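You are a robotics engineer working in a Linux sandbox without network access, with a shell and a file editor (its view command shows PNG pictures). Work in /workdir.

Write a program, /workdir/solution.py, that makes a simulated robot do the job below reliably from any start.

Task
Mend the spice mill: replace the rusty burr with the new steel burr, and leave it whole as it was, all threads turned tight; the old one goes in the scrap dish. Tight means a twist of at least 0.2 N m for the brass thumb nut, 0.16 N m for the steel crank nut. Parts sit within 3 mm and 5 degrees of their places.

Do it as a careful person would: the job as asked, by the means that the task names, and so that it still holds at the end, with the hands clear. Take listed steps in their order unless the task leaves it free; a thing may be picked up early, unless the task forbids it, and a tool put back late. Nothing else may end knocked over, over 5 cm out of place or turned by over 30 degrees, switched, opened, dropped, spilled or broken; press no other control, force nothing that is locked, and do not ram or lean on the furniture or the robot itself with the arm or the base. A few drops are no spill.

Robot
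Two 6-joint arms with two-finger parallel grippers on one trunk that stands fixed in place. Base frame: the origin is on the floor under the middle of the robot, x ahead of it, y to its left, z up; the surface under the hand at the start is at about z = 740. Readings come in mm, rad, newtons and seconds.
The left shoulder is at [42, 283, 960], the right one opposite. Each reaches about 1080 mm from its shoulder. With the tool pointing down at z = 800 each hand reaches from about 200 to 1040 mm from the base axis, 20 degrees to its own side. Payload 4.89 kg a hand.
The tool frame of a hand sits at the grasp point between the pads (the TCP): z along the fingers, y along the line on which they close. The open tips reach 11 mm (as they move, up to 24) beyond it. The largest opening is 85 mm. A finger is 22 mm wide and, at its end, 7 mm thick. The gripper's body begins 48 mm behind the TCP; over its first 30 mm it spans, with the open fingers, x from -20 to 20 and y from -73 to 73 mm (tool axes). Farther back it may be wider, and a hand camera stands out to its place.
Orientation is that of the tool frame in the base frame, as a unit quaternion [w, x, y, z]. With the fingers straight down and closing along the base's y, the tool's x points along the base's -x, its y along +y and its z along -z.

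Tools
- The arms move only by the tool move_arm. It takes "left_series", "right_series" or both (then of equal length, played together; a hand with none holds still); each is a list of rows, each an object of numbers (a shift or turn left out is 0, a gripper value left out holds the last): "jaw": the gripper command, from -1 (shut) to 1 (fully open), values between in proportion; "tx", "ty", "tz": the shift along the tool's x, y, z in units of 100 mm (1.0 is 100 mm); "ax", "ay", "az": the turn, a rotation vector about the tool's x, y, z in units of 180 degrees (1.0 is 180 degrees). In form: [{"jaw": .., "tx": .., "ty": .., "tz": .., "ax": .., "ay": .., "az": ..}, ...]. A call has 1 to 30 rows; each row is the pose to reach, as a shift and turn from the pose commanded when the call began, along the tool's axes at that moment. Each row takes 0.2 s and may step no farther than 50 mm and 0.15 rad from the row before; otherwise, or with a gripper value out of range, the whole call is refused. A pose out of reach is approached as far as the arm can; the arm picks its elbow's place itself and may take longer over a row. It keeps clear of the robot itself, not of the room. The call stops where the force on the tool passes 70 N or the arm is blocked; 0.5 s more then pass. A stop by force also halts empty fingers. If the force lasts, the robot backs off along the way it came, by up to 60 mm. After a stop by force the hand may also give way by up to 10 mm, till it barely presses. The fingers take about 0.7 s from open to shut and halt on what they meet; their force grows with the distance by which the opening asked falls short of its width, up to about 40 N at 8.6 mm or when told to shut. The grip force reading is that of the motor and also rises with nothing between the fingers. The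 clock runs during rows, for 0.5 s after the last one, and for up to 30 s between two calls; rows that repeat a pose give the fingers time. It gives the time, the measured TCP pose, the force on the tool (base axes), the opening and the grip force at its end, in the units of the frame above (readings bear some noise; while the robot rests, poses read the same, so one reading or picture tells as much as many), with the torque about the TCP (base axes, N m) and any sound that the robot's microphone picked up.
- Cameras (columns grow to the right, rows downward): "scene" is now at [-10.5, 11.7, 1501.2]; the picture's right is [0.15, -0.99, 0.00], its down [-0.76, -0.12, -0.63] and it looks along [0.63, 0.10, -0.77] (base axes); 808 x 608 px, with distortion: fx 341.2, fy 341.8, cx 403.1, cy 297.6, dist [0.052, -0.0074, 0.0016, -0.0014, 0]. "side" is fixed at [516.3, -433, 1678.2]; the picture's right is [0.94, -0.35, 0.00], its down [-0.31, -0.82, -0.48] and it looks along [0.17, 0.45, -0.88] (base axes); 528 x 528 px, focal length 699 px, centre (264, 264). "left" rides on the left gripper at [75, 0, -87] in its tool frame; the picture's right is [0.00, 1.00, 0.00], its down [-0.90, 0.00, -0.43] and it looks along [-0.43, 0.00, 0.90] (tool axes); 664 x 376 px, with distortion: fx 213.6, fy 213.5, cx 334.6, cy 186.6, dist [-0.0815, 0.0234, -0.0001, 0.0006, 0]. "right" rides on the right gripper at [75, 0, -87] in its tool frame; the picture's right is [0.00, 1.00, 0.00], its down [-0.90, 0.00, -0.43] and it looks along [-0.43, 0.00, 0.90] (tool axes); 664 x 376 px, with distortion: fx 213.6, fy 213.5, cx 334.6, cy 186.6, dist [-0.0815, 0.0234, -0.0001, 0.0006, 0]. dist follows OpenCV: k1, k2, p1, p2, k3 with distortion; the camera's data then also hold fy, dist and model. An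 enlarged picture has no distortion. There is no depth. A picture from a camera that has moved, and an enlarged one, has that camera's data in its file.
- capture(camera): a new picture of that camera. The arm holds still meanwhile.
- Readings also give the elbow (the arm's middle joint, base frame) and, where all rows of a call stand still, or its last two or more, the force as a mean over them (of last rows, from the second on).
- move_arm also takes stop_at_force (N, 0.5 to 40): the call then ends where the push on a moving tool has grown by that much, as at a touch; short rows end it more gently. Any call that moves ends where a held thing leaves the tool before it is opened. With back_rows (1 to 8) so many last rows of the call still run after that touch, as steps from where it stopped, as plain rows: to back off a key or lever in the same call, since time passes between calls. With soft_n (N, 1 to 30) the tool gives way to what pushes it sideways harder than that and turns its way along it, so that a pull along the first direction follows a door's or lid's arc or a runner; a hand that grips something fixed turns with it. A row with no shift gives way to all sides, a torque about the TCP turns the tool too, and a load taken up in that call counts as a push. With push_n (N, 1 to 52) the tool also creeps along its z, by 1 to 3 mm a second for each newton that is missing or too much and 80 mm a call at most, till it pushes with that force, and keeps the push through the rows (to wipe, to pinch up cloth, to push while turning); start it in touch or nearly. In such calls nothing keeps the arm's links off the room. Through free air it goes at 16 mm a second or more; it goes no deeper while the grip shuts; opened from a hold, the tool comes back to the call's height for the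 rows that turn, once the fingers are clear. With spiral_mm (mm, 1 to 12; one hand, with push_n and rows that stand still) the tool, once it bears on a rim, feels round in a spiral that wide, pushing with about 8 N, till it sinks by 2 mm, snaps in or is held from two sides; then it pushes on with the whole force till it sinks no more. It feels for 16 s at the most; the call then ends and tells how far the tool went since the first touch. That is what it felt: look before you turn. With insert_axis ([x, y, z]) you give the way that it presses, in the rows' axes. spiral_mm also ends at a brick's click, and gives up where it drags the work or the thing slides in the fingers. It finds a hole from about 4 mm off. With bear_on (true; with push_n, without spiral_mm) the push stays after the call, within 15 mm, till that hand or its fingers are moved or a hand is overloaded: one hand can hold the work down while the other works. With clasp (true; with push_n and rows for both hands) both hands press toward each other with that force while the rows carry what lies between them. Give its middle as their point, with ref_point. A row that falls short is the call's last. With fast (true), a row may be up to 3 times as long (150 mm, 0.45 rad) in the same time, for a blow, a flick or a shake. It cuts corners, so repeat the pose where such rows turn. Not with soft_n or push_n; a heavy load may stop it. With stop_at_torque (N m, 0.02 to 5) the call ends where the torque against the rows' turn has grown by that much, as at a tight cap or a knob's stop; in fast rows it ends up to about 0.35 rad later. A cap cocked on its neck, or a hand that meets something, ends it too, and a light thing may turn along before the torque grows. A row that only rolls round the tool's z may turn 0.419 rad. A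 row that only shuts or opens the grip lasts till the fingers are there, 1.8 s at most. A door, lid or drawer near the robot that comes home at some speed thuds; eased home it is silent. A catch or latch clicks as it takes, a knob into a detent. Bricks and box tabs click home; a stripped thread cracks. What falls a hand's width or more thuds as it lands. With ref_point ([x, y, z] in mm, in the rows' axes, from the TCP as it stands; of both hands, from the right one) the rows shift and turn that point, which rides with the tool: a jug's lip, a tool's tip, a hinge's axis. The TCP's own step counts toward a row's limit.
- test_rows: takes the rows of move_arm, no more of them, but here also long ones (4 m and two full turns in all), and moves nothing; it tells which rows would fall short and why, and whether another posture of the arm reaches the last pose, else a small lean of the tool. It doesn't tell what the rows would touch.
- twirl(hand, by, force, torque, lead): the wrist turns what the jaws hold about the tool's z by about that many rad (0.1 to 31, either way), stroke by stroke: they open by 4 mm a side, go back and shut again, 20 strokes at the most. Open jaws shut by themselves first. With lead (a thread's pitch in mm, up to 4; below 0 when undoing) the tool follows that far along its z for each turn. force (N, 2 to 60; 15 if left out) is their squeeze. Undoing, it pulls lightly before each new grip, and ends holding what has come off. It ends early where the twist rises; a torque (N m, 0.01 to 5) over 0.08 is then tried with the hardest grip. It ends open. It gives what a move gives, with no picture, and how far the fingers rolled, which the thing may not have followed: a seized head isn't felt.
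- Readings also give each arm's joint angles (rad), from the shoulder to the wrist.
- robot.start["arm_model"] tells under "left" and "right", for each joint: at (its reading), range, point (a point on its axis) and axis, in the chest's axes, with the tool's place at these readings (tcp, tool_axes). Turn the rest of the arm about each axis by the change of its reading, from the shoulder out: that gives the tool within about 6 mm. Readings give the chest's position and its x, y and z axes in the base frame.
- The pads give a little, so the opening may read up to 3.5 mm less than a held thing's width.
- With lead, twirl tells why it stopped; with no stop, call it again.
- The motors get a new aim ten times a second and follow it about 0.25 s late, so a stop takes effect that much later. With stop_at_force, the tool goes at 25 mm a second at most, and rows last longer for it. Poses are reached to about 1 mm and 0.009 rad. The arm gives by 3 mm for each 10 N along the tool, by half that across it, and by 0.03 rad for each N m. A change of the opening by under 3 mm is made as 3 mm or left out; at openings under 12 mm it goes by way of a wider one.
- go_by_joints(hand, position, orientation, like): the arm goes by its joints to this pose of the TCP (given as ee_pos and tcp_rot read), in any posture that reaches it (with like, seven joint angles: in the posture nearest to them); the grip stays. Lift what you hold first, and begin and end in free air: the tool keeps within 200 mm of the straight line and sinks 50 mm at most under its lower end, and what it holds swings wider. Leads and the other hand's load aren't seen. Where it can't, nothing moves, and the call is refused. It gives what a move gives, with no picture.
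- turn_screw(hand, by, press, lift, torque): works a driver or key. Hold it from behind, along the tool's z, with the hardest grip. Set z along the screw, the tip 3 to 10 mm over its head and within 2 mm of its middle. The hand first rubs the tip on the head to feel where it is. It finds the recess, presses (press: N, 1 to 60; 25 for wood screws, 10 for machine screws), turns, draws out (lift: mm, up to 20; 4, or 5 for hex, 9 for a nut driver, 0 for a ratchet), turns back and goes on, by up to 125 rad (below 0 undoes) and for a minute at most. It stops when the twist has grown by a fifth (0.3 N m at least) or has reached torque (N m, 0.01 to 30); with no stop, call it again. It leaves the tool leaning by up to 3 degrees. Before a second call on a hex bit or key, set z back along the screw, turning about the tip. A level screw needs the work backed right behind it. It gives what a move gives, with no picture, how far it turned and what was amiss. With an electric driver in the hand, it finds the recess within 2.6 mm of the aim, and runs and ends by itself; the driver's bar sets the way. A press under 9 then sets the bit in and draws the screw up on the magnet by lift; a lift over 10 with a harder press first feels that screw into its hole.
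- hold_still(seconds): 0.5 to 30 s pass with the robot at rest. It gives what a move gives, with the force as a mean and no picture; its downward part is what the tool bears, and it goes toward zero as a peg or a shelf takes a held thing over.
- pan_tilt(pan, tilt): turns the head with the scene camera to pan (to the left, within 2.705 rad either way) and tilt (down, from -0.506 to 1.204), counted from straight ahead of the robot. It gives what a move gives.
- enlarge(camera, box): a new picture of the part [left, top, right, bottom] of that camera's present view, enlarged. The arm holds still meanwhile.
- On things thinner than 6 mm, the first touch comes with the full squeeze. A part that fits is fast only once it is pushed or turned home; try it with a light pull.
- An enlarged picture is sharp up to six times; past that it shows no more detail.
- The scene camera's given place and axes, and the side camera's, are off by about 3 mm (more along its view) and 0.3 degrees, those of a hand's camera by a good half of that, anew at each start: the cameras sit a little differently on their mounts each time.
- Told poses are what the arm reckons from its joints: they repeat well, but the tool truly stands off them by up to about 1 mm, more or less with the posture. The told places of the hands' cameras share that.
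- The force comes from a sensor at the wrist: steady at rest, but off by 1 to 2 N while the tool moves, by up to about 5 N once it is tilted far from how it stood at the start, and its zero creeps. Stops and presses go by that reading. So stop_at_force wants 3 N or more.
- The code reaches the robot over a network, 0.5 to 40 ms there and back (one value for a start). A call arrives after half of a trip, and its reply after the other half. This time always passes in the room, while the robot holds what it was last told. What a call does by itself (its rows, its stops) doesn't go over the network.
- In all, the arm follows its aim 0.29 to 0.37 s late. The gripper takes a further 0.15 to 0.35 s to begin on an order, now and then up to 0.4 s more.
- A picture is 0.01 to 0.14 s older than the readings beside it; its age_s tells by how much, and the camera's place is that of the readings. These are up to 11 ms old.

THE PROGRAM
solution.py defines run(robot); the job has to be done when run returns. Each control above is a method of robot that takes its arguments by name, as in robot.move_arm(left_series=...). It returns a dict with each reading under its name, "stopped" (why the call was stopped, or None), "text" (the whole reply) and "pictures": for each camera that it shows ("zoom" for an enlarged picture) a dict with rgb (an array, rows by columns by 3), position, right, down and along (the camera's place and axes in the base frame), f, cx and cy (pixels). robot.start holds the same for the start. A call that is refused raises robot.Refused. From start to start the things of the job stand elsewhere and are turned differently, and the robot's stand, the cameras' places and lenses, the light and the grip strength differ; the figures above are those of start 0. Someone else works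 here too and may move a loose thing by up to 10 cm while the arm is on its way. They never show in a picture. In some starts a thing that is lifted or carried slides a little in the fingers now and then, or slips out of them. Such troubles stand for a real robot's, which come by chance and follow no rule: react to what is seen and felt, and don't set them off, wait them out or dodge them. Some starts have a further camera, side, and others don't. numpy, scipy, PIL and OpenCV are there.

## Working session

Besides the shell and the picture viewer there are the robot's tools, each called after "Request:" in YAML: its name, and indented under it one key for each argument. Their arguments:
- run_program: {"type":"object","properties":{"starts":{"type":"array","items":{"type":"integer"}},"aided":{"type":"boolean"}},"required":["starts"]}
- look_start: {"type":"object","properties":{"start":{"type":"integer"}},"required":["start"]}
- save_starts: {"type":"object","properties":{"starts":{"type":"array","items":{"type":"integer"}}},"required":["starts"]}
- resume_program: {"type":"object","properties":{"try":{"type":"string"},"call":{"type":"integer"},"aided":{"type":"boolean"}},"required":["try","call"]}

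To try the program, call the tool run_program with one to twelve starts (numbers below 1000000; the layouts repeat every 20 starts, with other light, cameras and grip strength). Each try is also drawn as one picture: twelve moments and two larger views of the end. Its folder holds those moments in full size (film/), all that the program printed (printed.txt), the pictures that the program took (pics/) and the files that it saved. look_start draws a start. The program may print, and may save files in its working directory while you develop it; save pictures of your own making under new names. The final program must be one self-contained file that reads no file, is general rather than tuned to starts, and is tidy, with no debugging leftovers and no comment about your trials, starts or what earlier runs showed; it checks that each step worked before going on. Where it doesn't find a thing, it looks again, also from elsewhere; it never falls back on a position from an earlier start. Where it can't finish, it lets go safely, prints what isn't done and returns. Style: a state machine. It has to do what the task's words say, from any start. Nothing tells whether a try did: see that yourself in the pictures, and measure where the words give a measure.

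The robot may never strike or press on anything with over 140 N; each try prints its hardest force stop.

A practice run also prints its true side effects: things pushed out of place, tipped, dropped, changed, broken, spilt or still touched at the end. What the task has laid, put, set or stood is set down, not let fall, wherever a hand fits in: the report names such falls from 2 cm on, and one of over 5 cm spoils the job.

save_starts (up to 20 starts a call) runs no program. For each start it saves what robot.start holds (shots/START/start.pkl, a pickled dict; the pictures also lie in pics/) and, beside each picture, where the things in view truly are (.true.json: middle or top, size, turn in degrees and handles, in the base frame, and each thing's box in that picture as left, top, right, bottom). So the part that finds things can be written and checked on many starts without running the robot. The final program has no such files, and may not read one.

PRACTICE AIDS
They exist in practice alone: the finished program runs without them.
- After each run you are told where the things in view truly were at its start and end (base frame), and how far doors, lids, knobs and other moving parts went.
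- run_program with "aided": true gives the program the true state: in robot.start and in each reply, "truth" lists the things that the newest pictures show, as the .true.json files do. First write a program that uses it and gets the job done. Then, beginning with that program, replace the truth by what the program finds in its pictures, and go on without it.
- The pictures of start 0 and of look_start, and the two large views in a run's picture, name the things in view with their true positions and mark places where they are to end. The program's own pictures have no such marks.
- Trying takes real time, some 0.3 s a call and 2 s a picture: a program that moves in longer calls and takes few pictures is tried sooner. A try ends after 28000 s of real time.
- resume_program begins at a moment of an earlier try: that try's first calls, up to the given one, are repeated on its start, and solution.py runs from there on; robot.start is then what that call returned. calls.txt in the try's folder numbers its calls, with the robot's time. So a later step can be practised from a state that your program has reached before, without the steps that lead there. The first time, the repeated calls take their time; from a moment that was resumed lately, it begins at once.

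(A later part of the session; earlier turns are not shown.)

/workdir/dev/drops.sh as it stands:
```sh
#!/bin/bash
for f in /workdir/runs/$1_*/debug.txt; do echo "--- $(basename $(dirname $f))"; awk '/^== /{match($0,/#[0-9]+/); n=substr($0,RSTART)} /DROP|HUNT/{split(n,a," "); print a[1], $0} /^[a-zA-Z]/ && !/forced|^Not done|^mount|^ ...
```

Request:
run_program:
  starts: [0,1,3,5,7,8,9,10,12,13,15,18]
  aided: true

```text
start 0: the program ran to its end; ended at 949 s after 414 calls; force stops 0; side effects: none; picture: runs/024_start0/film.png
truly, at the start (base frame, mm): wooden spice mill middle [527.0, 77.0, 836.0], turned -109.0 degrees; steel burr middle [571.0, 326.0, 778.0], turned -26.0 degrees; copper hopper middle [527.0, 77.0, 873.0], turned -64.0 degrees; mill crank middle [492.0, 61.0, 925.0], turned -154.0 degrees; brass thumb nut middle [491.0, 151.0, 853.0], turned -109.0 degrees; brass thumb nut middle [562.0, 3.0, 853.0], turned -109.0 degrees; steel crank nut middle [527.0, 77.0, 927.0], turned -109.0 degrees; rusty burr middle [527.0, 77.0, 880.0], turned -154.0 degrees; spice scrap top [657.0, -152.0, 744.0], turned -90.0 degrees; spice mill drawer middle [504.0, 85.0, 774.0], slid to 0.0 (shut 0.0, open 70.0); spare part board middle [684.0, 320.0, 750.0], turned -94.0 degrees
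truly, at the end (base frame, mm): wooden spice mill middle [514.0, 98.0, 836.0], turned -105.0 degrees; steel burr middle [515.0, 98.0, 880.0], turned 120.0 degrees; copper hopper middle [514.0, 98.0, 873.0], turned -60.0 degrees; mill crank middle [481.0, 78.0, 925.0], turned -150.0 degrees; brass thumb nut middle [473.0, 169.0, 853.0], turned 145.0 degrees; brass thumb nut middle [556.0, 27.0, 853.0], turned -169.0 degrees; steel crank nut middle [514.0, 98.0, 927.0], turned -175.0 degrees; rusty burr middle [658.0, -150.0, 782.0], turned 34.0 degrees; spice scrap top [657.0, -152.0, 744.0], turned -90.0 degrees
truly, parts that move: spice mill drawer slides from 0 (shut) to 70 (open) mm: 0 at the start, 0 to 1 on the way, 1 at the end
#66 crank: it slipped out of the fingers
#132 brass thumb nut: forced drop
#146 brass thumb nut: it slipped out of the fingers
#190 hopper: forced drop
#223 rusty burr: forced drop
#414 The mill is mended.
#414 END real 1395s sim 949s

start 1: the program ran to its end; ended at 1121 s after 358 calls; force stops 0; side effects: spice burr worn was dropped, not set down; picture: runs/024_start1/film.png
truly, at the start (base frame, mm): wooden spice mill middle [551.0, 7.0, 836.0], turned -146.0 degrees; steel burr middle [755.0, 264.0, 778.0], turned 161.0 degrees; copper hopper middle [551.0, 7.0, 873.0], turned -101.0 degrees; mill crank middle [512.0, 14.0, 925.0], turned 169.0 degrees; brass thumb nut middle [566.0, 87.0, 853.0], turned -146.0 degrees; brass thumb nut middle [536.0, -74.0, 853.0], turned -146.0 degrees; steel crank nut middle [551.0, 7.0, 927.0], turned -146.0 degrees; rusty burr middle [551.0, 7.0, 880.0], turned 169.0 degrees; spice scrap top [715.0, -249.0, 744.0], turned -78.0 degrees; spice mill drawer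 middle [537.0, 27.0, 774.0], slid to 0.0 (shut 0.0, open 70.0); spare part board middle [677.0, 257.0, 750.0], turned -91.0 degrees; spice mill leaflet middle [927.0, 38.0, 873.0], turned -100.0 degrees
truly, at the end (base frame, mm): wooden spice mill middle [551.0, 7.0, 836.0], turned -146.0 degrees; steel burr middle [755.0, 264.0, 778.0], turned 161.0 degrees; copper hopper middle [535.0, 405.0, 771.0], turned -79.0 degrees; mill crank middle [507.0, -284.0, 758.0], turned 56.0 degrees; brass thumb nut middle [535.0, 226.0, 748.0], turned -179.0 degrees; brass thumb nut middle [746.0, 1.0, 748.0], turned 105.0 degrees; steel crank nut middle [745.0, 91.0, 747.0], turned 165.0 degrees; rusty burr middle [676.0, -79.0, 753.0], turned -120.0 degrees; spice scrap top [715.0, -249.0, 744.0], turned -78.0 degrees
truly, parts that move: spice mill drawer slides from 0 (shut) to 70 (open) mm: 0 at the start, 0 to 0 on the way, 0 at the end
#66 crank: forced drop
#104 brass thumb nut: forced drop
#202 rusty burr: forced drop
#358 Stopped: forced drop
#358 Not done: rusty burr put in the scrap dish
#358 Not done: steel burr fitted to the mill
#358 Not done: hopper fitted to the mill
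#358 Not done: brass thumb nut fitted to the mill
#358 Not done: brass thumb nut fitted to the mill
#358 Not done: crank fitted to the mill
#358 Not done: steel crank nut fitted to the mill
#358 END real 2610s sim 1121s

start 3: the program ran to its end; ended at 814 s after 332 calls; force stops 0; side effects: none; picture: runs/024_start3/film.png
truly, at the start (base frame, mm): wooden spice mill middle [620.0, 241.0, 836.0], turned -67.0 degrees; steel burr middle [668.0, 515.0, 786.0], turned 79.0 degrees; copper hopper middle [620.0, 241.0, 873.0], turned -22.0 degrees; mill crank middle [606.0, 205.0, 925.0], turned -112.0 degrees; brass thumb nut middle [544.0, 272.0, 853.0], turned -67.0 degrees; brass thumb nut middle [696.0, 211.0, 853.0], turned -67.0 degrees; steel crank nut middle [620.0, 241.0, 927.0], turned -67.0 degrees; rusty burr middle [620.0, 241.0, 880.0], turned -112.0 degrees; spice scrap top [641.0, 27.0, 744.0], turned -116.0 degrees; spice mill drawer middle [598.0, 232.0, 774.0], slid to 0.0 (shut 0.0, open 70.0); spare part board middle [668.0, 466.0, 750.0], turned -81.0 degrees
truly, at the end (base frame, mm): wooden spice mill middle [619.0, 240.0, 836.0], turned -68.0 degrees; steel burr middle [619.0, 240.0, 880.0], turned -113.0 degrees; copper hopper middle [618.0, 240.0, 873.0], turned -24.0 degrees; mill crank middle [603.0, 205.0, 925.0], turned -113.0 degrees; brass thumb nut middle [543.0, 273.0, 853.0], turned -111.0 degrees; brass thumb nut middle [694.0, 208.0, 853.0], turned -122.0 degrees; steel crank nut middle [619.0, 240.0, 927.0], turned -178.0 degrees; rusty burr middle [643.0, 27.0, 782.0], turned 54.0 degrees; spice scrap top [641.0, 27.0, 744.0], turned -116.0 degrees
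truly, parts that move: spice mill drawer slides from 0 (shut) to 70 (open) mm: 0 at the start, 0 to 0 on the way, 0 at the end
#146 rusty burr: forced drop
#332 The mill is mended.
#332 END real 1192s sim 814s

start 5: the program ran to its end; ended at 798 s after 375 calls; force stops 0; side effects: none; picture: runs/024_start5/film.png
truly, at the start (base frame, mm): wooden spice mill middle [531.0, 49.0, 836.0], turned -66.0 degrees; steel burr middle [686.0, 282.0, 782.0], turned -130.0 degrees; copper hopper middle [531.0, 49.0, 873.0], turned -21.0 degrees; mill crank middle [517.0, 13.0, 925.0], turned -111.0 degrees; brass thumb nut middle [454.0, 79.0, 853.0], turned -66.0 degrees; brass thumb nut middle [607.0, 20.0, 853.0], turned -66.0 degrees; steel crank nut middle [531.0, 49.0, 927.0], turned -66.0 degrees; rusty burr middle [531.0, 49.0, 880.0], turned -111.0 degrees; spice scrap top [649.0, -164.0, 744.0], turned -125.0 degrees; spare part board middle [687.0, 358.0, 750.0], turned -103.0 degrees; striped t-shirt middle [724.0, 626.0, 771.0], its own corners (two of the hem, then the upper outer ends) [[758.0, 598.0, 742.0], [700.0, 609.0, 741.0], [638.0, 594.0, 741.0], [772.0, 663.0, 741.0]], the middle of its top edge [660.0, 645.0, 759.0], 20% lying open; scrap dish middle [649.0, -164.0, 752.0], turned -125.0 degrees
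truly, at the end (base frame, mm): wooden spice mill middle [531.0, 49.0, 836.0], turned -67.0 degrees; steel burr middle [686.0, 282.0, 782.0], turned -130.0 degrees; copper hopper middle [491.0, 375.0, 771.0], turned 56.0 degrees; mill crank middle [627.0, -149.0, 750.0], turned 158.0 degrees; brass thumb nut middle [731.0, -14.0, 748.0], turned -95.0 degrees; brass thumb nut middle [700.0, 166.0, 748.0], turned -72.0 degrees; steel crank nut middle [566.0, 256.0, 747.0], turned -175.0 degrees; rusty burr middle [489.0, -164.0, 778.0], turned -34.0 degrees; spice scrap top [651.0, -165.0, 744.0], turned -126.0 degrees
truly, parts that move: spice mill drawer slides from 0 (shut) to 70 (open) mm: 0 at the start, 0 to 0 on the way, 0 at the end
#63 crank: forced drop
#251 rusty burr: forced drop
#267 rusty burr: there is no room to set it down
#282 rusty burr: there is no room to set it down
#296 rusty burr: there is no room to set it down
#310 rusty burr: there is no room to set it down
#324 rusty burr: there is no room to set it down
#338 rusty burr: there is no room to set it down
#352 rusty burr: there is no room to set it down
#366 rusty burr: there is no room to set it down
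#375 Stopped: there is no room to set it down
#375 Not done: rusty burr put in the scrap dish
#375 Not done: steel burr fitted to the mill
#375 Not done: hopper fitted to the mill
#375 Not done: brass thumb nut fitted to the mill
#375 Not done: brass thumb nut fitted to the mill
#375 Not done: crank fitted to the mill
#375 Not done: steel crank nut fitted to the mill
#375 END real 1451s sim 798s

start 7: the program ran to its end; ended at 963 s after 387 calls; force stops 0; side effects: none; picture: runs/024_start7/film.png
truly, at the start (base frame, mm): wooden spice mill middle [477.0, 116.0, 836.0], turned -151.0 degrees; steel burr middle [681.0, 408.0, 786.0], turned -46.0 degrees; copper hopper middle [477.0, 116.0, 873.0], turned -106.0 degrees; mill crank middle [440.0, 127.0, 925.0], turned 164.0 degrees; brass thumb nut middle [500.0, 195.0, 853.0], turned -151.0 degrees; brass thumb nut middle [454.0, 37.0, 853.0], turned -151.0 degrees; steel crank nut middle [477.0, 116.0, 927.0], turned -151.0 degrees; rusty burr middle [477.0, 116.0, 880.0], turned 164.0 degrees; spice scrap top [683.0, -100.0, 744.0], turned -86.0 degrees; spare part board middle [640.0, 427.0, 750.0], turned -102.0 degrees; striped t-shirt middle [724.0, 726.0, 771.0], its own corners (two of the hem, then the upper outer ends) [[758.0, 698.0, 742.0], [700.0, 709.0, 741.0], [638.0, 694.0, 741.0], [772.0, 763.0, 741.0]], the middle of its top edge [660.0, 745.0, 759.0], 20% lying open
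truly, at the end (base frame, mm): wooden spice mill middle [476.0, 117.0, 836.0], turned -152.0 degrees; steel burr middle [476.0, 118.0, 880.0], turned -17.0 degrees; copper hopper middle [476.0, 118.0, 873.0], turned -107.0 degrees; mill crank middle [438.0, 129.0, 925.0], turned 163.0 degrees; brass thumb nut middle [499.0, 196.0, 853.0], turned 155.0 degrees; brass thumb nut middle [452.0, 39.0, 853.0], turned -178.0 degrees; steel crank nut middle [476.0, 117.0, 927.0], turned 109.0 degrees; rusty burr middle [679.0, -103.0, 782.0], turned 62.0 degrees; spice scrap top [683.0, -100.0, 744.0], turned -86.0 degrees
truly, parts that move: spice mill drawer slides from 0 (shut) to 70 (open) mm: 0 at the start, 0 to 0 on the way, 0 at the end
#134 hopper: forced drop
#310 crank: forced drop
#387 The mill is mended.
#387 END real 1518s sim 963s

start 8: the program ran to its end; ended at 959 s after 424 calls; force stops 1, the hardest at 70 N; side effects: none; picture: runs/024_start8/film.png
truly, at the start (base frame, mm): wooden spice mill middle [601.0, 231.0, 836.0], turned -98.0 degrees; steel burr middle [544.0, 519.0, 778.0], turned -140.0 degrees; copper hopper middle [601.0, 231.0, 873.0], turned -53.0 degrees; mill crank middle [570.0, 208.0, 925.0], turned -143.0 degrees; brass thumb nut middle [551.0, 297.0, 853.0], turned -98.0 degrees; brass thumb nut middle [651.0, 166.0, 853.0], turned -98.0 degrees; steel crank nut middle [601.0, 231.0, 927.0], turned -98.0 degrees; rusty burr middle [601.0, 231.0, 880.0], turned -143.0 degrees; spice scrap top [638.0, -32.0, 744.0], turned -99.0 degrees; spare part board middle [602.0, 409.0, 750.0], turned -74.0 degrees; spice mill drawer middle [577.0, 235.0, 774.0], slid to 0.0 (shut 0.0, open 70.0)
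truly, at the end (base frame, mm): wooden spice mill middle [659.0, 196.0, 836.0], turned -79.0 degrees; steel burr middle [659.0, 196.0, 880.0], turned -125.0 degrees; copper hopper middle [659.0, 196.0, 873.0], turned -34.0 degrees; mill crank middle [460.0, 30.0, 758.0], turned -146.0 degrees; brass thumb nut middle [444.0, 376.0, 748.0], turned -109.0 degrees; brass thumb nut middle [426.0, 117.0, 753.0], turned -83.0 degrees; steel crank nut middle [672.0, 74.0, 747.0], turned 121.0 degrees; rusty burr middle [635.0, -28.0, 782.0], turned -93.0 degrees; spice scrap top [638.0, -34.0, 744.0], turned -98.0 degrees
truly, parts that move: spice mill drawer slides from 0 (shut) to 70 (open) mm: 0 at the start, 0 to 0 on the way, 0 at the end
#48 steel crank nut: forced drop
#143 brass thumb nut: forced drop
#221 hopper: forced drop
#270 brass thumb nut: the left arm was stopped: stopped in row 2 (left hand): the force on the tool passed its limit at 70 N (the readings are from after the stop); 
#299 brass thumb nut: it didn't touch down
#304 brass thumb nut: it didn't touch down
#309 brass thumb nut: it didn't touch down
#314 brass thumb nut: it didn't touch down
#319 brass thumb nut: it didn't touch down
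#324 brass thumb nut: it didn't touch down
#329 brass thumb nut: it didn't touch down
#334 brass thumb nut: it didn't touch down
#339 brass thumb nut: it didn't touch down
#344 brass thumb nut: it didn't touch down
#349 brass thumb nut: it didn't touch down
#354 brass thumb nut: it didn't touch down
#359 brass thumb nut: it didn't touch down
#364 brass thumb nut: it didn't touch down
#369 brass thumb nut: it didn't touch down
#374 brass thumb nut: it didn't touch down
#379 brass thumb nut: it didn't touch down
#384 brass thumb nut: it didn't touch down
#389 brass thumb nut: it didn't touch down
#394 brass thumb nut: it didn't touch down
#399 brass thumb nut: it didn't touch down
#404 brass thumb nut: it didn't touch down
#424 Stopped: it didn't touch down
#424 Not done: brass thumb nut fitted to the mill
#424 Not done: brass thumb nut fitted to the mill
#424 Not done: crank fitted to the mill
#424 Not done: steel crank nut fitted to the mill
#424 END real 1902s sim 959s

start 9: the program ran to its end; ended at 1283 s after 526 calls; force stops 0; side effects: none; picture: runs/024_start9/film.png
truly, at the start (base frame, mm): wooden spice mill middle [432.0, 5.0, 836.0], turned -116.0 degrees; steel burr middle [608.0, 369.0, 778.0], turned -11.0 degrees; copper hopper middle [432.0, 5.0, 873.0], turned -71.0 degrees; mill crank middle [396.0, -8.0, 925.0], turned -161.0 degrees; brass thumb nut middle [406.0, 83.0, 853.0], turned -116.0 degrees; brass thumb nut middle [459.0, -72.0, 853.0], turned -116.0 degrees; steel crank nut middle [432.0, 5.0, 927.0], turned -116.0 degrees; rusty burr middle [432.0, 5.0, 880.0], turned -161.0 degrees; spice scrap top [558.0, -203.0, 744.0], turned -93.0 degrees; scrap dish middle [558.0, -203.0, 752.0], turned -93.0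 degrees; spare part board middle [574.0, 233.0, 750.0], turned -55.0 degrees
truly, at the end (base frame, mm): wooden spice mill middle [434.0, 7.0, 836.0], turned -116.0 degrees; steel burr middle [434.0, 7.0, 880.0], turned 109.0 degrees; copper hopper middle [434.0, 7.0, 873.0], turned -71.0 degrees; mill crank middle [397.0, -6.0, 925.0], turned -161.0 degrees; brass thumb nut middle [407.0, 84.0, 853.0], turned -160.0 degrees; brass thumb nut middle [461.0, -71.0, 853.0], turned 162.0 degrees; steel crank nut middle [434.0, 7.0, 927.0], turned -50.0 degrees; rusty burr middle [556.0, -208.0, 782.0], turned 34.0 degrees; spice scrap top [558.0, -203.0, 744.0], turned -93.0 degrees; striped t-shirt middle [624.0, 626.0, 771.0], its own corners (two of the hem, then the upper outer ends) [[658.0, 598.0, 742.0], [600.0, 609.0, 741.0], [538.0, 594.0, 741.0], [672.0, 663.0, 741.0]], the middle of its top edge [560.0, 645.0, 759.0], 20% lying open
truly, parts that move: spice mill drawer slides from 0 (shut) to 70 (open) mm: 0 at the start, 0 to 0 on the way, 0 at the end
#49 steel crank nut: forced drop
#208 steel crank nut: the steel crank nut can't be found
#251 brass thumb nut: forced drop
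#526 The mill is mended.
#526 END real 2242s sim 1283s

start 10: the program ran to its end; ended at 2340 s after 914 calls; force stops 0; side effects: none; picture: runs/024_start10/film.png
truly, at the start (base frame, mm): wooden spice mill middle [626.0, 115.0, 836.0], turned -137.0 degrees; steel burr middle [649.0, 474.0, 786.0], turned 121.0 degrees; copper hopper middle [626.0, 115.0, 873.0], turned -92.0 degrees; mill crank middle [587.0, 117.0, 925.0], turned 178.0 degrees; brass thumb nut middle [629.0, 197.0, 853.0], turned -137.0 degrees; brass thumb nut middle [623.0, 33.0, 853.0], turned -137.0 degrees; steel crank nut middle [626.0, 115.0, 927.0], turned -137.0 degrees; rusty burr middle [626.0, 115.0, 880.0], turned 178.0 degrees; spice scrap top [673.0, -90.0, 744.0], turned -99.0 degrees; scrap dish middle [673.0, -90.0, 752.0], turned -99.0 degrees; spice mill drawer middle [610.0, 133.0, 774.0], slid to 0.0 (shut 0.0, open 70.0); spare part board middle [618.0, 442.0, 750.0], turned -68.0 degrees
truly, at the end (base frame, mm): wooden spice mill middle [626.0, 114.0, 836.0], turned -137.0 degrees; steel burr middle [627.0, 114.0, 880.0], turned 87.0 degrees; copper hopper middle [627.0, 114.0, 873.0], turned -92.0 degrees; mill crank middle [492.0, -106.0, 758.0], turned 11.0 degrees; brass thumb nut middle [165.0, 3.0, 59.0], turned 172.0 degrees; brass thumb nut middle [624.0, 32.0, 853.0], turned 141.0 degrees; steel crank nut middle [587.0, 241.0, 754.0], turned 58.0 degrees; rusty burr middle [671.0, -88.0, 782.0], turned 72.0 degrees; spice scrap top [673.0, -90.0, 744.0], turned -99.0 degrees; spare part board middle [618.0, 442.0, 750.0], turned -68.0 degrees
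truly, parts that move: spice mill drawer slides from 0 (shut) to 70 (open) mm: 0 at the start, 0 to 0 on the way, 0 at the end
#49 steel crank nut: forced drop
#80 crank: forced drop
#137 brass thumb nut: forced drop
#281 brass thumb nut: the brass thumb nut can't be found
#319 hopper: forced drop
#492 rusty burr: forced drop
#688 brass thumb nut: no hand has room to grasp it
#802 brass thumb nut: no hand has room to grasp it
#912 brass thumb nut: the brass thumb nut can't be found
#914 Stopped: the brass thumb nut can't be found
#914 Not done: brass thumb nut fitted to the mill
#914 Not done: crank fitted to the mill
#914 Not done: steel crank nut fitted to the mill
#914 END real 4257s sim 2340s

start 12: the program ran to its end; ended at 1977 s after 843 calls; force stops 0; side effects: none; picture: runs/024_start12/film.png
truly, at the start (base frame, mm): wooden spice mill middle [427.0, 118.0, 836.0], turned -97.0 degrees; steel burr middle [523.0, 328.0, 786.0], turned 159.0 degrees; copper hopper middle [427.0, 118.0, 873.0], turned -52.0 degrees; mill crank middle [397.0, 94.0, 925.0], turned -142.0 degrees; brass thumb nut middle [376.0, 183.0, 853.0], turned -97.0 degrees; brass thumb nut middle [478.0, 54.0, 853.0], turned -97.0 degrees; steel crank nut middle [427.0, 118.0, 927.0], turned -97.0 degrees; rusty burr middle [427.0, 118.0, 880.0], turned -142.0 degrees; spice scrap top [554.0, -60.0, 744.0], turned -94.0 degrees; scrap dish middle [554.0, -60.0, 752.0], turned -94.0 degrees; spice mill drawer middle [403.0, 121.0, 774.0], slid to 0.0 (shut 0.0, open 70.0); spare part board middle [563.0, 366.0, 750.0], turned -105.0 degrees
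truly, at the end (base frame, mm): wooden spice mill middle [427.0, 119.0, 836.0], turned -97.0 degrees; steel burr middle [523.0, 328.0, 786.0], turned 159.0 degrees; copper hopper middle [384.0, -165.0, 771.0], turned -101.0 degrees; mill crank middle [540.0, -109.0, 750.0], turned -103.0 degrees; brass thumb nut middle [625.0, 194.0, 748.0], turned -94.0 degrees; brass thumb nut middle [414.0, 330.0, 748.0], turned -57.0 degrees; steel crank nut middle [446.0, 123.0, 864.0], turned -57.0 degrees; rusty burr middle [427.0, 119.0, 880.0], turned 39.0 degrees; spice scrap top [555.0, -61.0, 744.0], turned -93.0 degrees; striped t-shirt middle [624.0, 726.0, 771.0], its own corners (two of the hem, then the upper outer ends) [[658.0, 698.0, 742.0], [600.0, 709.0, 741.0], [538.0, 694.0, 741.0], [672.0, 763.0, 741.0]], the middle of its top edge [560.0, 745.0, 759.0], 20% lying open
truly, parts that move: spice mill drawer slides from 0 (shut) to 70 (open) mm: 0 at the start, 0 to 0 on the way, 0 at the end
#49 steel crank nut: forced drop
#255 steel crank nut: the steel crank nut can't be found
#268 crank: forced drop
#326 brass thumb nut: forced drop
#608 steel crank nut: the steel crank nut can't be found
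#826 steel crank nut: the steel crank nut can't be found
#843 Stopped: the steel crank nut can't be found
#843 Not done: steel crank nut set aside
#843 Not done: rusty burr put in the scrap dish
#843 Not done: steel burr fitted to the mill
#843 Not done: hopper fitted to the mill
#843 Not done: brass thumb nut fitted to the mill
#843 Not done: brass thumb nut fitted to the mill
#843 Not done: crank fitted to the mill
#843 Not done: steel crank nut fitted to the mill
#843 END real 3763s sim 1977s

start 13: the program ran to its end; ended at 1713 s after 470 calls; force stops 0; side effects: spice nut was dropped, not set down; spice crank was dropped, not set down; spice hopper was dropped, not set down; spice top nut was dropped, not set down; picture: runs/024_start13/film.png
truly, at the start (base frame, mm): wooden spice mill middle [368.0, 77.0, 836.0], turned -126.0 degrees; steel burr middle [491.0, 376.0, 786.0], turned -145.0 degrees; copper hopper middle [368.0, 77.0, 873.0], turned -81.0 degrees; mill crank middle [329.0, 71.0, 925.0], turned -171.0 degrees; brass thumb nut middle [355.0, 158.0, 853.0], turned -126.0 degrees; brass thumb nut middle [380.0, -4.0, 853.0], turned -126.0 degrees; steel crank nut middle [368.0, 77.0, 927.0], turned -126.0 degrees; rusty burr middle [368.0, 77.0, 880.0], turned -171.0 degrees; spice scrap top [479.0, -132.0, 744.0], turned -63.0 degrees; scrap dish middle [479.0, -132.0, 752.0], turned -63.0 degrees; spice mill drawer middle [348.0, 91.0, 774.0], slid to 0.0 (shut 0.0, open 70.0); spare part board middle [492.0, 338.0, 750.0], turned -100.0 degrees; spice mill leaflet middle [725.0, 112.0, 873.0], turned -74.0 degrees
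truly, at the end (base frame, mm): wooden spice mill middle [368.0, 47.0, 836.0], turned -118.0 degrees; steel burr middle [491.0, 376.0, 786.0], turned -145.0 degrees; copper hopper middle [203.0, -63.0, 771.0], turned -105.0 degrees; mill crank middle [375.0, -471.0, 748.0], turned 144.0 degrees; brass thumb nut middle [355.0, 255.0, 748.0], turned 48.0 degrees; brass thumb nut middle [503.0, -21.0, 748.0], turned -133.0 degrees; steel crank nut middle [426.0, 192.0, 747.0], turned 114.0 degrees; rusty burr middle [368.0, 47.0, 880.0], turned 16.0 degrees; spice scrap top [479.0, -132.0, 744.0], turned -63.0 degrees; striped t-shirt middle [574.0, 676.0, 771.0], its own corners (two of the hem, then the upper outer ends) [[608.0, 648.0, 742.0], [550.0, 659.0, 741.0], [488.0, 644.0, 741.0], [622.0, 713.0, 741.0]], the middle of its top edge [510.0, 695.0, 759.0], 20% lying open
truly, parts that move: spice mill drawer slides from 0 (shut) to 70 (open) mm: 0 at the start, 0 to 0 on the way, 0 at the end
#49 steel crank nut: forced drop
#90 crank: forced drop
#145 brass thumb nut: forced drop
#159 brass thumb nut: it slipped out of the fingers
#221 brass thumb nut: forced drop
#245 hopper: forced drop
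#322 hopper: the hopper can't be found
#391 hopper: the hopper can't be found
#468 hopper: the hopper can't be found
#470 Stopped: the hopper can't be found
#470 Not done: hopper set aside
#470 Not done: rusty burr put in the scrap dish
#470 Not done: steel burr fitted to the mill
#470 Not done: hopper fitted to the mill
#470 Not done: brass thumb nut fitted to the mill
#470 Not done: brass thumb nut fitted to the mill
#470 Not done: crank fitted to the mill
#470 Not done: steel crank nut fitted to the mill
#470 END real 3667s sim 1713s

start 15: the program ran to its end; ended at 3061 s after 1322 calls; force stops 0; side effects: spice top nut on the floor; picture: runs/024_start15/film.png
truly, at the start (base frame, mm): wooden spice mill middle [506.0, 4.0, 836.0], turned -103.0 degrees; steel burr middle [758.0, 301.0, 753.0], turned -78.0 degrees; copper hopper middle [506.0, 4.0, 873.0], turned -58.0 degrees; mill crank middle [473.0, -17.0, 925.0], turned -148.0 degrees; brass thumb nut middle [462.0, 73.0, 853.0], turned -103.0 degrees; brass thumb nut middle [550.0, -65.0, 853.0], turned -103.0 degrees; steel crank nut middle [506.0, 4.0, 927.0], turned -103.0 degrees; rusty burr middle [506.0, 4.0, 880.0], turned -148.0 degrees; spice scrap top [672.0, -141.0, 744.0], turned -85.0 degrees; spare part board middle [649.0, 295.0, 750.0], turned -85.0 degrees; spice mill drawer middle [483.0, 10.0, 774.0], slid to 0.0 (shut 0.0, open 70.0)
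truly, at the end (base frame, mm): wooden spice mill middle [506.0, 5.0, 836.0], turned -103.0 degrees; steel burr middle [505.0, 6.0, 880.0], turned -57.0 degrees; copper hopper middle [475.0, 255.0, 771.0], turned -57.0 degrees; mill crank middle [505.0, -241.0, 758.0], turned 79.0 degrees; brass thumb nut middle [655.0, 150.0, 748.0], turned -160.0 degrees; brass thumb nut middle [715.0, 44.0, 748.0], turned -137.0 degrees; steel crank nut middle [2259.0, 1328.0, 14.0], turned -147.0 degrees; rusty burr middle [668.0, -142.0, 782.0], turned 39.0 degrees; spice scrap top [672.0, -141.0, 744.0], turned -85.0 degrees
truly, parts that move: spice mill drawer slides from 0 (shut) to 70 (open) mm: 0 at the start, 0 to 0 on the way, 0 at the end
#93 brass thumb nut: forced drop
#144 brass thumb nut: forced drop
#181 hopper: forced drop
#200 hopper: forced drop
#233 rusty burr: forced drop
#266 steel burr: forced drop
#331 hopper: the fingers shut to 0 mm, not on the part
#371 brass thumb nut: forced drop
#486 steel crank nut: forced drop
#673 steel crank nut: the steel crank nut can't be found
#943 steel crank nut: the steel crank nut can't be found
#1142 steel crank nut: the steel crank nut can't be found
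#1320 steel crank nut: the steel crank nut can't be found
#1322 Stopped: the steel crank nut can't be found
#1322 Not done: steel crank nut set aside
#1322 Not done: rusty burr put in the scrap dish
#1322 Not done: steel burr fitted to the mill
#1322 Not done: hopper fitted to the mill
#1322 Not done: brass thumb nut fitted to the mill
#1322 Not done: brass thumb nut fitted to the mill
#1322 Not done: crank fitted to the mill
#1322 Not done: steel crank nut fitted to the mill
#1322 END real 4487s sim 3061s

start 18: the program ran to its end; ended at 1611 s after 382 calls; force stops 0; side effects: none; picture: runs/024_start18/film.png
truly, at the start (base frame, mm): wooden spice mill middle [484.0, 88.0, 836.0], turned -76.0 degrees; steel burr middle [553.0, 266.0, 786.0], turned -178.0 degrees; copper hopper middle [484.0, 88.0, 873.0], turned -31.0 degrees; mill crank middle [464.0, 54.0, 925.0], turned -121.0 degrees; brass thumb nut middle [413.0, 130.0, 853.0], turned -76.0 degrees; brass thumb nut middle [555.0, 46.0, 853.0], turned -76.0 degrees; steel crank nut middle [484.0, 88.0, 927.0], turned -76.0 degrees; rusty burr middle [484.0, 88.0, 880.0], turned -121.0 degrees; spice scrap top [533.0, -148.0, 744.0], turned -102.0 degrees; spare part board middle [554.0, 302.0, 750.0], turned -99.0 degrees; spice mill drawer middle [461.0, 82.0, 774.0], slid to 0.0 (shut 0.0, open 70.0); scrap dish middle [533.0, -148.0, 752.0], turned -102.0 degrees
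truly, at the end (base frame, mm): wooden spice mill middle [484.0, 90.0, 836.0], turned -74.0 degrees; steel burr middle [553.0, 266.0, 786.0], turned -178.0 degrees; copper hopper middle [492.0, 101.0, 893.0], turned -23.0 degrees; mill crank middle [394.0, -118.0, 748.0], turned -107.0 degrees; brass thumb nut middle [431.0, 374.0, 748.0], turned -61.0 degrees; brass thumb nut middle [655.0, 241.0, 748.0], turned -80.0 degrees; steel crank nut middle [415.0, 284.0, 747.0], turned -151.0 degrees; rusty burr middle [483.0, 90.0, 880.0], turned 61.0 degrees; spice scrap top [533.0, -148.0, 744.0], turned -102.0 degrees; striped t-shirt middle [624.0, 626.0, 771.0], its own corners (two of the hem, then the upper outer ends) [[658.0, 598.0, 742.0], [600.0, 609.0, 741.0], [538.0, 594.0, 741.0], [672.0, 663.0, 741.0]], the middle of its top edge [560.0, 645.0, 759.0], 20% lying open
truly, parts that move: spice mill drawer slides from 0 (shut) to 70 (open) mm: 0 at the start, 0 to 0.1 on the way, 0.1 at the end
#65 crank: forced drop
#130 brass thumb nut: forced drop
#154 hopper: forced drop
#234 hopper: the hopper can't be found
#306 hopper: the hopper can't be found
#380 hopper: the hopper can't be found
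#382 Stopped: the hopper can't be found
#382 Not done: hopper set aside
#382 Not done: rusty burr put in the scrap dish
#382 Not done: steel burr fitted to the mill
#382 Not done: hopper fitted to the mill
#382 Not done: brass thumb nut fitted to the mill
#382 Not done: brass thumb nut fitted to the mill
#382 Not done: crank fitted to the mill
#382 Not done: steel crank nut fitted to the mill
#382 END real 3613s sim 1611s
```

```bash
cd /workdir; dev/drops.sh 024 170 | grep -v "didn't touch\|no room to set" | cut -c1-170
```

```text
--- 024_start0
 ! crank: it slipped out of the fingers
#68 HUNT crank 23s (465.2 -261.8 740.0 y75.2 t0.0) middle [ 474 -225 758] mill [528 78] TRUE [(475, -224, 758, 'y75 t0')]
drop 75 982.3 #134 HUNT brass nut 6s on mill middle [564 4 858] mill [528 78] TRUE [(476, 286, 748, 'y-151 t0'), (563, 4, 859, 'y-75 t0')]
 ! brass nut: it slipped out of the fingers
#148 HUNT brass nut 23s on mill middle [558 27 858] mill [515 97] TRUE [(476, 286, 748, 'y-151 t0'), (556, 26, 859, 'y-27 t0')]
drop 86 1018.8 #192 HUNT hopper 7s on mill middle [515 97 873] mill [515 97] TRUE [(514, 96, 873, 'y-58 t0')]
drop 34 981.1 #225 HUNT rusty burr 7s on mill middle [515 97 881] mill [515 97] TRUE [(515, 96, 880, 'y31 t0')]
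 ! The mill is mended.
--- 024_start1
drop 164 810.4 #68 HUNT crank 25s (485.7 -315.8 740.0 y56.4 t0.0) middle [ 506 -284 758] mill [551 7] TRUE [(507, -284, 758, 'y56 t0')]
drop 25 932.5 #106 HUNT brass nut 6s on mill middle [566 88 859] mill [551 7] TRUE [(566, 88, 859, 'y-98 t0'), (536, -74, 853, 'y-146 t0')]
drop 131 1015.0 #204 HUNT rusty burr 45s (638.4 -70.8 758.5 y-99.0 t97.7) middle [674 -73 758] mill [550 7] TRUE [(676, -79, 753, 'y-120 t97')]
#222 HUNT rusty burr 80s (638.8 -70.8 758.1 y-99.1 t97.6) middle [675 -74 758] mill [550 7] TRUE [(676, -79, 753, 'y-120 t97')]
#245 HUNT rusty burr 77s (638.5 -70.7 758.1 y-99.0 t97.7) middle [674 -73 758] mill [550 7] TRUE [(676, -79, 753, 'y-120 t97')]
#268 HUNT rusty burr 78s (638.5 -70.7 758.4 y-99.1 t97.7) middle [674 -73 758] mill [550 7] TRUE [(676, -79, 753, 'y-120 t97')]
#291 HUNT rusty burr 81s (638.5 -70.8 758.4 y-99.0 t97.7) middle [674 -73 758] mill [550 7] TRUE [(676, -79, 753, 'y-120 t97')]
#314 HUNT rusty burr 80s (638.4 -70.9 758.7 y-99.0 t97.6) middle [674 -73 759] mill [550 7] TRUE [(676, -79, 753, 'y-120 t97')]
#337 HUNT rusty burr 81s (638.6 -70.8 757.8 y-99.1 t97.5) middle [674 -73 758] mill [550 7] TRUE [(676, -79, 753, 'y-120 t97')]
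--- 024_start10
drop 87 839.3 #51 HUNT steel nut 38s (581.5 244.0 754.3 y141.5 t88.9) middle [588 239 754] mill [626 114] TRUE [(587, 241, 754, 'y58 t90')]
drop 41 973.9 #82 HUNT crank 27s (600.9 51.6 902.1 y89.4 t25.2) middle [603 93 894] mill [626 114] TRUE [(606, 95, 904, 'y89 t26')]
drop 25 933.4 #139 HUNT brass nut 328s None middle None mill [626 115] TRUE [(165, 3, 59, 'y172 t90'), (623, 33, 853, 'y-137 t0')]
 ! brass nut: the brass thumb nut can't be found
drop 70 1020.0 #321 HUNT hopper 8s on mill middle [626 114 874] mill [626 114] TRUE [(626, 115, 873, 'y-92 t0')]
#343 HUNT brass nut 351s (807.1 110.8 748.5 y127.7 t54.2) middle [813 105 754] mill [626 114] TRUE [(165, 3, 59, 'y172 t90'), (506, 286, 748, 'y-169 t0')]
drop 34 981.1 #494 HUNT rusty burr 414s on mill middle [626 114 881] mill [626 114] TRUE [(626, 115, 880, 'y89 t0')]
 ! brass nut: no hand has room to grasp it
#690 HUNT brass nut 238s (806.7 112.3 749.4 y126.3 t57.7) middle [812 106 755] mill [627 114] TRUE [(165, 3, 59, 'y172 t90'), (624, 32, 853, 'y141 t0')]
 ! brass nut: no hand has room to grasp it
#804 HUNT brass nut 219s None middle None mill [627 114] TRUE [(165, 3, 59, 'y172 t90'), (624, 32, 853, 'y141 t0')]
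 ! brass nut: the brass thumb nut can't be found
 ! Stopped: the brass nut can't be found
--- 024_start12
drop 26 982.8 #51 HUNT steel nut 439s None middle None mill [427 119] TRUE [(444, 129, 865, 'y-45 t108')]
 ! steel nut: the steel crank nut can't be found
drop 42 973.6 #270 HUNT crank 64s (550.1 -68.1 758.7 y-103.1 t166.9) middle [ 542 -108 759] mill [428 119] TRUE [(540, -109, 750, 'y-103 t167')]
drop 53 932.2 #328 HUNT brass nut 34s (396.2 186.2 844.6 y179.5 t12.5) middle [398 187 853] mill [428 119] TRUE [(397, 187, 852, 'y-60 t11'), (478, 54, 853, 'y-97 t0')]
#396 HUNT steel nut 35s (453.3 125.0 866.1 y-162.0 t107.1) middle [446 122 863] mill [428 119] TRUE [(446, 123, 864, 'y-57 t108')]
#412 HUNT steel nut 457s None middle None mill [428 119] TRUE [(446, 123, 864, 'y-57 t108')]
 ! steel nut: the steel crank nut can't be found
#610 HUNT steel nut 469s None middle None mill [428 119] TRUE [(446, 123, 864, 'y-57 t108')]
 ! steel nut: the steel crank nut can't be found
#828 HUNT steel nut 36s (453.4 125.0 866.3 y-161.8 t107.1) middle [446 122 864] mill [428 119] TRUE [(446, 123, 864, 'y-57 t108')]
 ! Stopped: the steel nut can't be found
--- 024_start13
drop 45 983.4 #51 HUNT steel nut 61s (426.0 191.9 754.3 y29.5 t178.8) middle [426 192 747] mill [367 77] TRUE [(426, 192, 747, 'y114 t180')]
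drop 55 864.1 #92 HUNT crank 63s (408.6 -495.8 754.7 y144.2 t164.6) middle [ 376 -472 758] mill [367 77] TRUE [(375, -471, 748, 'y144 t164')]
drop 25 907.7 #147 HUNT brass nut 8s on mill middle [353 158 858] mill [367 76] TRUE [(355, 158, 859, 'y-106 t0'), (380, -4, 853, 'y-126 t0')]
 ! brass nut: it slipped out of the fingers
#161 HUNT brass nut 27s on mill middle [343 125 857] mill [368 47] TRUE [(344, 126, 859, 'y-124 t0'), (393, -31, 853, 'y-117 t0')]
drop 96 907.8 #223 HUNT brass nut 31s (502.5 -21.5 740.0 y180.0 t0.0) middle [503 -21 748] mill [368 47] TRUE [(355, 255, 748, 'y48 t0'), (503, -21, 748, 'y-133 t0')]
drop 81 1018.7 #247 HUNT hopper 321s None middle None mill [368 47] TRUE [(203, -63, 771, 'y-105 t0')]
 ! hopper: the hopper can't be found
#324 HUNT hopper 328s None middle None mill [368 47] TRUE [(203, -63, 771, 'y-105 t0')]
 ! hopper: the hopper can't be found
#393 HUNT hopper 332s None middle None mill [368 47] TRUE [(203, -63, 771, 'y-105 t0')]
 ! hopper: the hopper can't be found
 ! Stopped: the hopper can't be found
--- 024_start15
drop 141 931.1 #95 HUNT brass nut 31s (576.7 61.4 842.8 y89.9 t0.0) middle [577 61 851] mill [506 6] TRUE [(577, 60, 850, 'y-99 t0'), (550, -65, 853, 'y-103 t0')]
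drop 96 981.6 #146 HUNT brass nut 31s (534.7 -50.2 845.0 y-179.7 t0.0) middle [535 -50 853] mill [506 6] TRUE [(716, 44, 748, 'y-156 t0'), (535, -51, 853, 'y-62 t0')]
drop 69 1019.5 #183 HUNT hopper 8s on mill middle [506 6 874] mill [506 6] TRUE [(506, 5, 873, 'y-57 t0')]
drop 87 1019.0 #202 HUNT hopper 7s on mill middle [506 6 874] mill [506 6] TRUE [(506, 5, 873, 'y-57 t0')]
drop 34 981.4 #235 HUNT rusty burr 7s on mill middle [506 6 881] mill [506 6] TRUE [(506, 5, 880, 'y32 t0')]
drop 55 813.9 #268 HUNT steel burr 89s (781.9 203.4 758.1 y-15.9 t97.6) middle [799 232 758] mill [506 6] TRUE [(804, 234, 753, 'y143 t97')]
 ! hopper: the fingers shut to 0 mm, not on the part
#333 HUNT hopper 42s (448.6 434.8 740.0 y-141.9 t0.0) middle [449 435 771] mill [506 6] TRUE [(449, 434, 771, 'y-52 t0')]
drop 25 903.2 #373 HUNT brass nut 31s (550.0 -63.2 854.3 y30.3 t28.4) middle [555 -62 862] mill [506 6] TRUE [(716, 44, 748, 'y-156 t0'), (554, -63, 862, 'y-56 t27')]
drop 394 980.7 #488 HUNT steel nut 462s None middle None mill [506 5] TRUE [(2166, 1268, 14, 'y33 t90'), (2167, 1269, 14, 'y33 t90'), (2259, 1328, 14, 'y-147 t90')]
 ! steel nut: the steel crank nut can't be found
#759 HUNT steel nut 425s None middle None mill [505 6] TRUE [(2259, 1328, 14, 'y-147 t90')]
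 ! steel nut: the steel crank nut can't be found
#945 HUNT steel nut 420s None middle None mill [505 6] TRUE [(2259, 1328, 14, 'y-147 t90')]
 ! steel nut: the steel crank nut can't be found
#1144 HUNT steel nut 391s None middle None mill [505 6] TRUE [(2259, 1328, 14, 'y-147 t90')]
 ! steel nut: the steel crank nut can't be found
 ! Stopped: the steel nut can't be found
--- 024_start18
drop 165 974.4 #67 HUNT crank 27s (405.4 -77.5 754.8 y-107.4 t164.6) middle [ 394 -117 758] mill [483 91] TRUE [(394, -118, 748, 'y-107 t164')]
drop 201 907.3 #132 HUNT brass nut 26s (654.4 241.5 740.0 y92.0 t0.0) middle [654 241 748] mill [482 91] TRUE [(431, 374, 748, 'y-61 t0'), (655, 241, 748, 'y-80 t0')]
drop 43 1018.8 #156 HUNT hopper 359s None middle None mill [483 90] TRUE [(492, 101, 893, 'y-23 t34')]
 ! hopper: the hopper can't be found
#236 HUNT hopper 357s None middle None mill [483 90] TRUE [(492, 101, 893, 'y-23 t34')]
 ! hopper: the hopper can't be found
#308 HUNT hopper 358s None middle None mill [483 90] TRUE [(492, 101, 893, 'y-23 t34')]
 ! hopper: the hopper can't be found
 ! Stopped: the hopper can't be found
--- 024_start3
drop 34 981.4 #148 HUNT rusty burr 7s on mill middle [619 242 881] mill [619 242] TRUE [(620, 242, 880, 'y69 t0')]
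 ! The mill is mended.
--- 024_start5
drop 36 974.2 #65 HUNT crank 223s (666.2 -165.2 758.1 y158.1 t167.7) middle [ 628 -151 757] mill [531 48] TRUE [(627, -149, 750, 'y158 t167')]
drop 34 981.1 #253 HUNT rusty burr 7s on mill middle [532 48 881] mill [532 48] TRUE [(532, 49, 880, 'y-24 t0')]
--- 024_start7
drop 69 1019.2 #136 HUNT hopper 8s on mill middle [475 117 874] mill [475 117] TRUE [(477, 117, 873, 'y-107 t0')]
#288 HUNT crank 29s (544.2 -181.8 740.0 y67.9 t0.0) middle [ 558 -146 758] mill [475 117] TRUE [(560, -147, 758, 'y68 t0')]
drop 148 980.3 #312 HUNT crank 26s (571.4 -214.9 740.0 y-58.9 t0.0) middle [ 591 -248 758] mill [475 117] TRUE [(592, -248, 758, 'y-59 t0')]
 ! The mill is mended.
--- 024_start8
drop 40 1007.8 #50 HUNT steel nut 62s (673.1 74.1 754.0 y-0.0 t179.6) middle [673 74 747] mill [602 232] TRUE [(672, 74, 747, 'y121 t180')]
drop 42 932.0 #145 HUNT brass nut 56s (621.3 61.6 756.2 y-147.9 t178.8) middle [621 62 748] mill [602 232] TRUE [(444, 376, 748, 'y-109 t0'), (621, 62, 748, 'y64 t180')]
drop 37 949.8 #223 HUNT hopper 43s (731.0 532.4 740.0 y28.9 t0.0) middle [731 532 771] mill [602 232] TRUE [(730, 532, 771, 'y-61 t0')]
 ! brass nut: the left arm was stopped: stopped in row 2 (left hand): the force on the tool passed its limit at 70 N (the readings are from after the stop); the commanded
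#272 HUNT brass nut 28s (429.1 120.8 756.2 y-0.0 t178.4) middle [429 121 748] mill [602 232] TRUE [(444, 376, 748, 'y-109 t0'), (428, 121, 748, 'y1 t180')]
--- 024_start9
drop 60 983.4 #51 HUNT steel nut 347s None middle None mill [432 5] TRUE [(483, 26, 849, 'y-127 t0')]
 ! steel nut: the steel crank nut can't be found
drop 25 932.1 #253 HUNT brass nut 6s on mill middle [407 84 859] mill [434 6] TRUE [(406, 83, 859, 'y-70 t0'), (459, -72, 853, 'y-116 t0')]
#319 HUNT steel nut 34s (484.6 27.2 842.5 y148.8 t0.0) middle [485 27 849] mill [434 6] TRUE [(483, 27, 849, 'y-127 t0')]
 ! The mill is mended.
```

```bash
cd /workdir && cat > dev/segf.sh <<'EOF'
#!/bin/bash
awk -v a=$2 -v b=$3 '{ if (match($0,/#[0-9]+/)) n=substr($0,RSTART+1,RLENGTH-1)+0; if (n>=a && n<=b) print }' /workdir/runs/$1/debug.txt | grep -v "NEXT_STEP" | sed 's/the force on the tool changed.*/F/; s/(left hand)//; s/(right hand)//; s/stop_at_for/saf/; s/  */ /g' | cut -c1-${4:-170}
EOF
chmod +x dev/segf.sh; dev/segf.sh 024_start0 124 147 | grep -v " fit "; echo; dev/segf.sh 024_start13 140 160 | grep -v " fit "; echo; dev/segf.sh 024_start1 112 124 | grep -v " fit "
```

```text
 #124 372s l rows 15 (562.6 3.7 875.1 y174.5 t0.3) w -2.75 F [0.3 0.1 0.2] Tz 0.02 op 35.1 
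 #125 376s l rows 15 (562.6 3.4 875.8 y129.9 t0.5) w 2.76 F [ 0.1 -3.1 0.7] Tz 0.00 op 26.1 
 #126 380s l rows 15 (562.8 3.9 875.7 y174.4 t0.0) w -2.75 F [ 0.2 -0.4 0.1] Tz 0.02 op 34.7 
 #127 384s l rows 15 (562.3 3.8 876.7 y129.9 t0.4) w 2.76 F [0.4 0. 1.1] Tz 0.00 op 25.4 
 #128 385s l rows 1 {'saf': 4.0} (562.3 3.8 878.3 y129.8 t0.4) w 2.75 F [ 0.3 -0.2 -0.3] Tz 0.02 op 25.4 
 #129 386s l rows 1 {'saf': 4.0} (562.3 3.9 882.2 y129.8 t0.4) w 2.75 F [ 0.2 0.1 -0.4] Tz 0.01 op 25.4 
== SET_DOWN brass thumb nut #130 387s cpu 147
 SOUND heard: thud
 DROP after 75 mm (554.5 45.5 982.3 y125.2 t0.3) op 0.0
brass thumb nut: forced drop
== RECOVER brass thumb nut #132 390s cpu 148
 #133 392s l rows 1 (554.5 45.5 982.3 y125.2 t0.3) w 2.62 F [-0.2 0. 0.3] Tz 0.01 op 34.7 
== LOCATE brass thumb nut #134 394s cpu 148
 HUNT brass thumb nut 6s on mill middle [564. 4. 858.] mill [528. 78.] TRUE [(476, 286, 748, 'y-151 t0'), (563, 4, 859, 'y-75 t0')]
== APPROACH brass thumb nut #140 400s cpu 149
 grasp left TABLE (564.3 4.4 875.1 y174.7 t0.0) w 26 rest tilt 0 place lean 0
 #145 407s l rows 8 {'saf': 6} (562.4 4.3 875.2 y174.6 t0.2) w -2.75 F [0.6 0. 0.4] Tz 0.03 op 34.7 
== UNSCREW brass thumb nut #145 407s cpu 149
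 #146 412s l rows 15 (564.2 2.1 876.2 y130.2 t0.5) w 2.76 F [ 0.6 -2.2 0.1] Tz 0.02 op 0.0 row 15 : the held thing left the tool; the commanded 
brass thumb nut: it slipped out of the fingers
== RECOVER brass thumb nut #146 412s cpu 149
 #147 413s l rows 1 (564.1 3.2 876.2 y130.1 t0.4) w 2.75 F [ 0.2 -0.3 0.4] Tz 0.01 op 34.7 

 #140 413s l rows 15 (354.6 156.5 875.9 y-179.0 t0.2) w -2.74 F [ 0.2 -0.5 -0.1] Tz 0.01 op 34.8 
 #141 417s l rows 15 (354.6 157.8 876.8 y136.1 t0.2) w 2.76 F [-0.4 3.2 0.5] Tz 0.01 op 25.2 
 #142 418s l rows 1 {'saf': 4.0} (354.5 157.9 878.2 y136.4 t0.1) w 2.76 F [ 0.5 3.3 -1.2] Tz -0.02 op 25.2 
 #143 419s l rows 1 {'saf': 4.0} (354.5 157.6 881.5 y136.3 t0.2) w 2.76 F [ 1.2 2.2 -1.9] Tz -0.01 op 25.2 
 DROP after 25 mm (354.2 156.9 907.7 y136.3 t0.3) op 0.0
brass thumb nut: forced drop
== RECOVER brass thumb nut #145 422s cpu 195
 #146 423s l rows 1 (354.2 156.9 907.7 y136.3 t0.3) w 2.76 F [ 0.3 -0.7 -0.2] Tz 0.01 op 34.8 
== LOCATE brass thumb nut #147 424s cpu 195
 HUNT brass thumb nut 8s on mill middle [353. 158. 858.] mill [367. 76.] TRUE [(355, 158, 859, 'y-106 t0'), (380, -4, 853, 'y-126 t0')]
== APPROACH brass thumb nut #153 432s cpu 197
 grasp left TABLE (353.5 157.6 874.9 y-179.6 t0.0) w 26 rest tilt 0 place lean 0
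 #158 441s l rows 8 {'saf': 6} (353.7 156.7 874.7 y-179.4 t0.3) w -2.74 F [ 0.3 -0.3 0.2] Tz 0.03 op 34.8 
== UNSCREW brass thumb nut #158 441s cpu 197
 #159 446s l rows 15 (352.4 159.1 874.7 y133.8 t0.4) w 2.72 F [-0.5 0.8 -0.1] Tz 0.00 op 0.0 row 15 : the held thing left the tool; the commanded 
brass thumb nut: it slipped out of the fingers
== RECOVER brass thumb nut #159 446s cpu 197
 #160 447s l rows 1 (352.0 161.0 873.6 y133.7 t0.8) w 2.72 F [-1. 5.8 -2. ] Tz -0.08 op 34.8 

== APPROACH brass thumb nut #112 331s cpu 148
 grasp left TABLE (565.8 88.2 876.1 y-178.1 t0.0) w 26 rest tilt 0 place lean 0
 #117 338s l rows 7 {'saf': 6} (565.7 88.1 875.9 y-178.1 t0.3) w -2.75 F [-0.9 -0.4 0.7] Tz 0.02 op 35.2 
== UNSCREW brass thumb nut #117 338s cpu 148
 #118 342s l rows 14 (565.3 88.3 875.6 y137.2 t0.2) w 2.75 F [-0.9 -0.4 0. ] Tz -0.01 op 35.2 
 #119 346s l rows 15 (564.6 87.3 875.1 y-178.2 t0.3) w -2.75 F [-3.9 -1.6 0.6] Tz 0.02 op 25.6 
 #120 350s l rows 15 (565.3 87.7 875.8 y137.1 t0.3) w 2.75 F [-3.7 -0.4 -0.1] Tz 0.00 op 25.6 
 #121 350s l rows 1 {'saf': 4.0} (565.2 87.7 877.8 y136.9 t0.3) w 2.75 F [-1.1 -0.1 -0.8] Tz -0.01 op 25.6 
 #122 351s l rows 1 {'saf': 4.0} (565.2 87.7 881.6 y136.8 t0.3) w 2.75 F [-0.7 -0.3 -0.8] Tz -0.02 op 25.6 
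== SET_DOWN brass thumb nut #123 353s cpu 148
 held brass thumb nut d [-0.24 0.13 -1.25] turn [0. 0.01 0. ] sup 0.84 pic 126 
```

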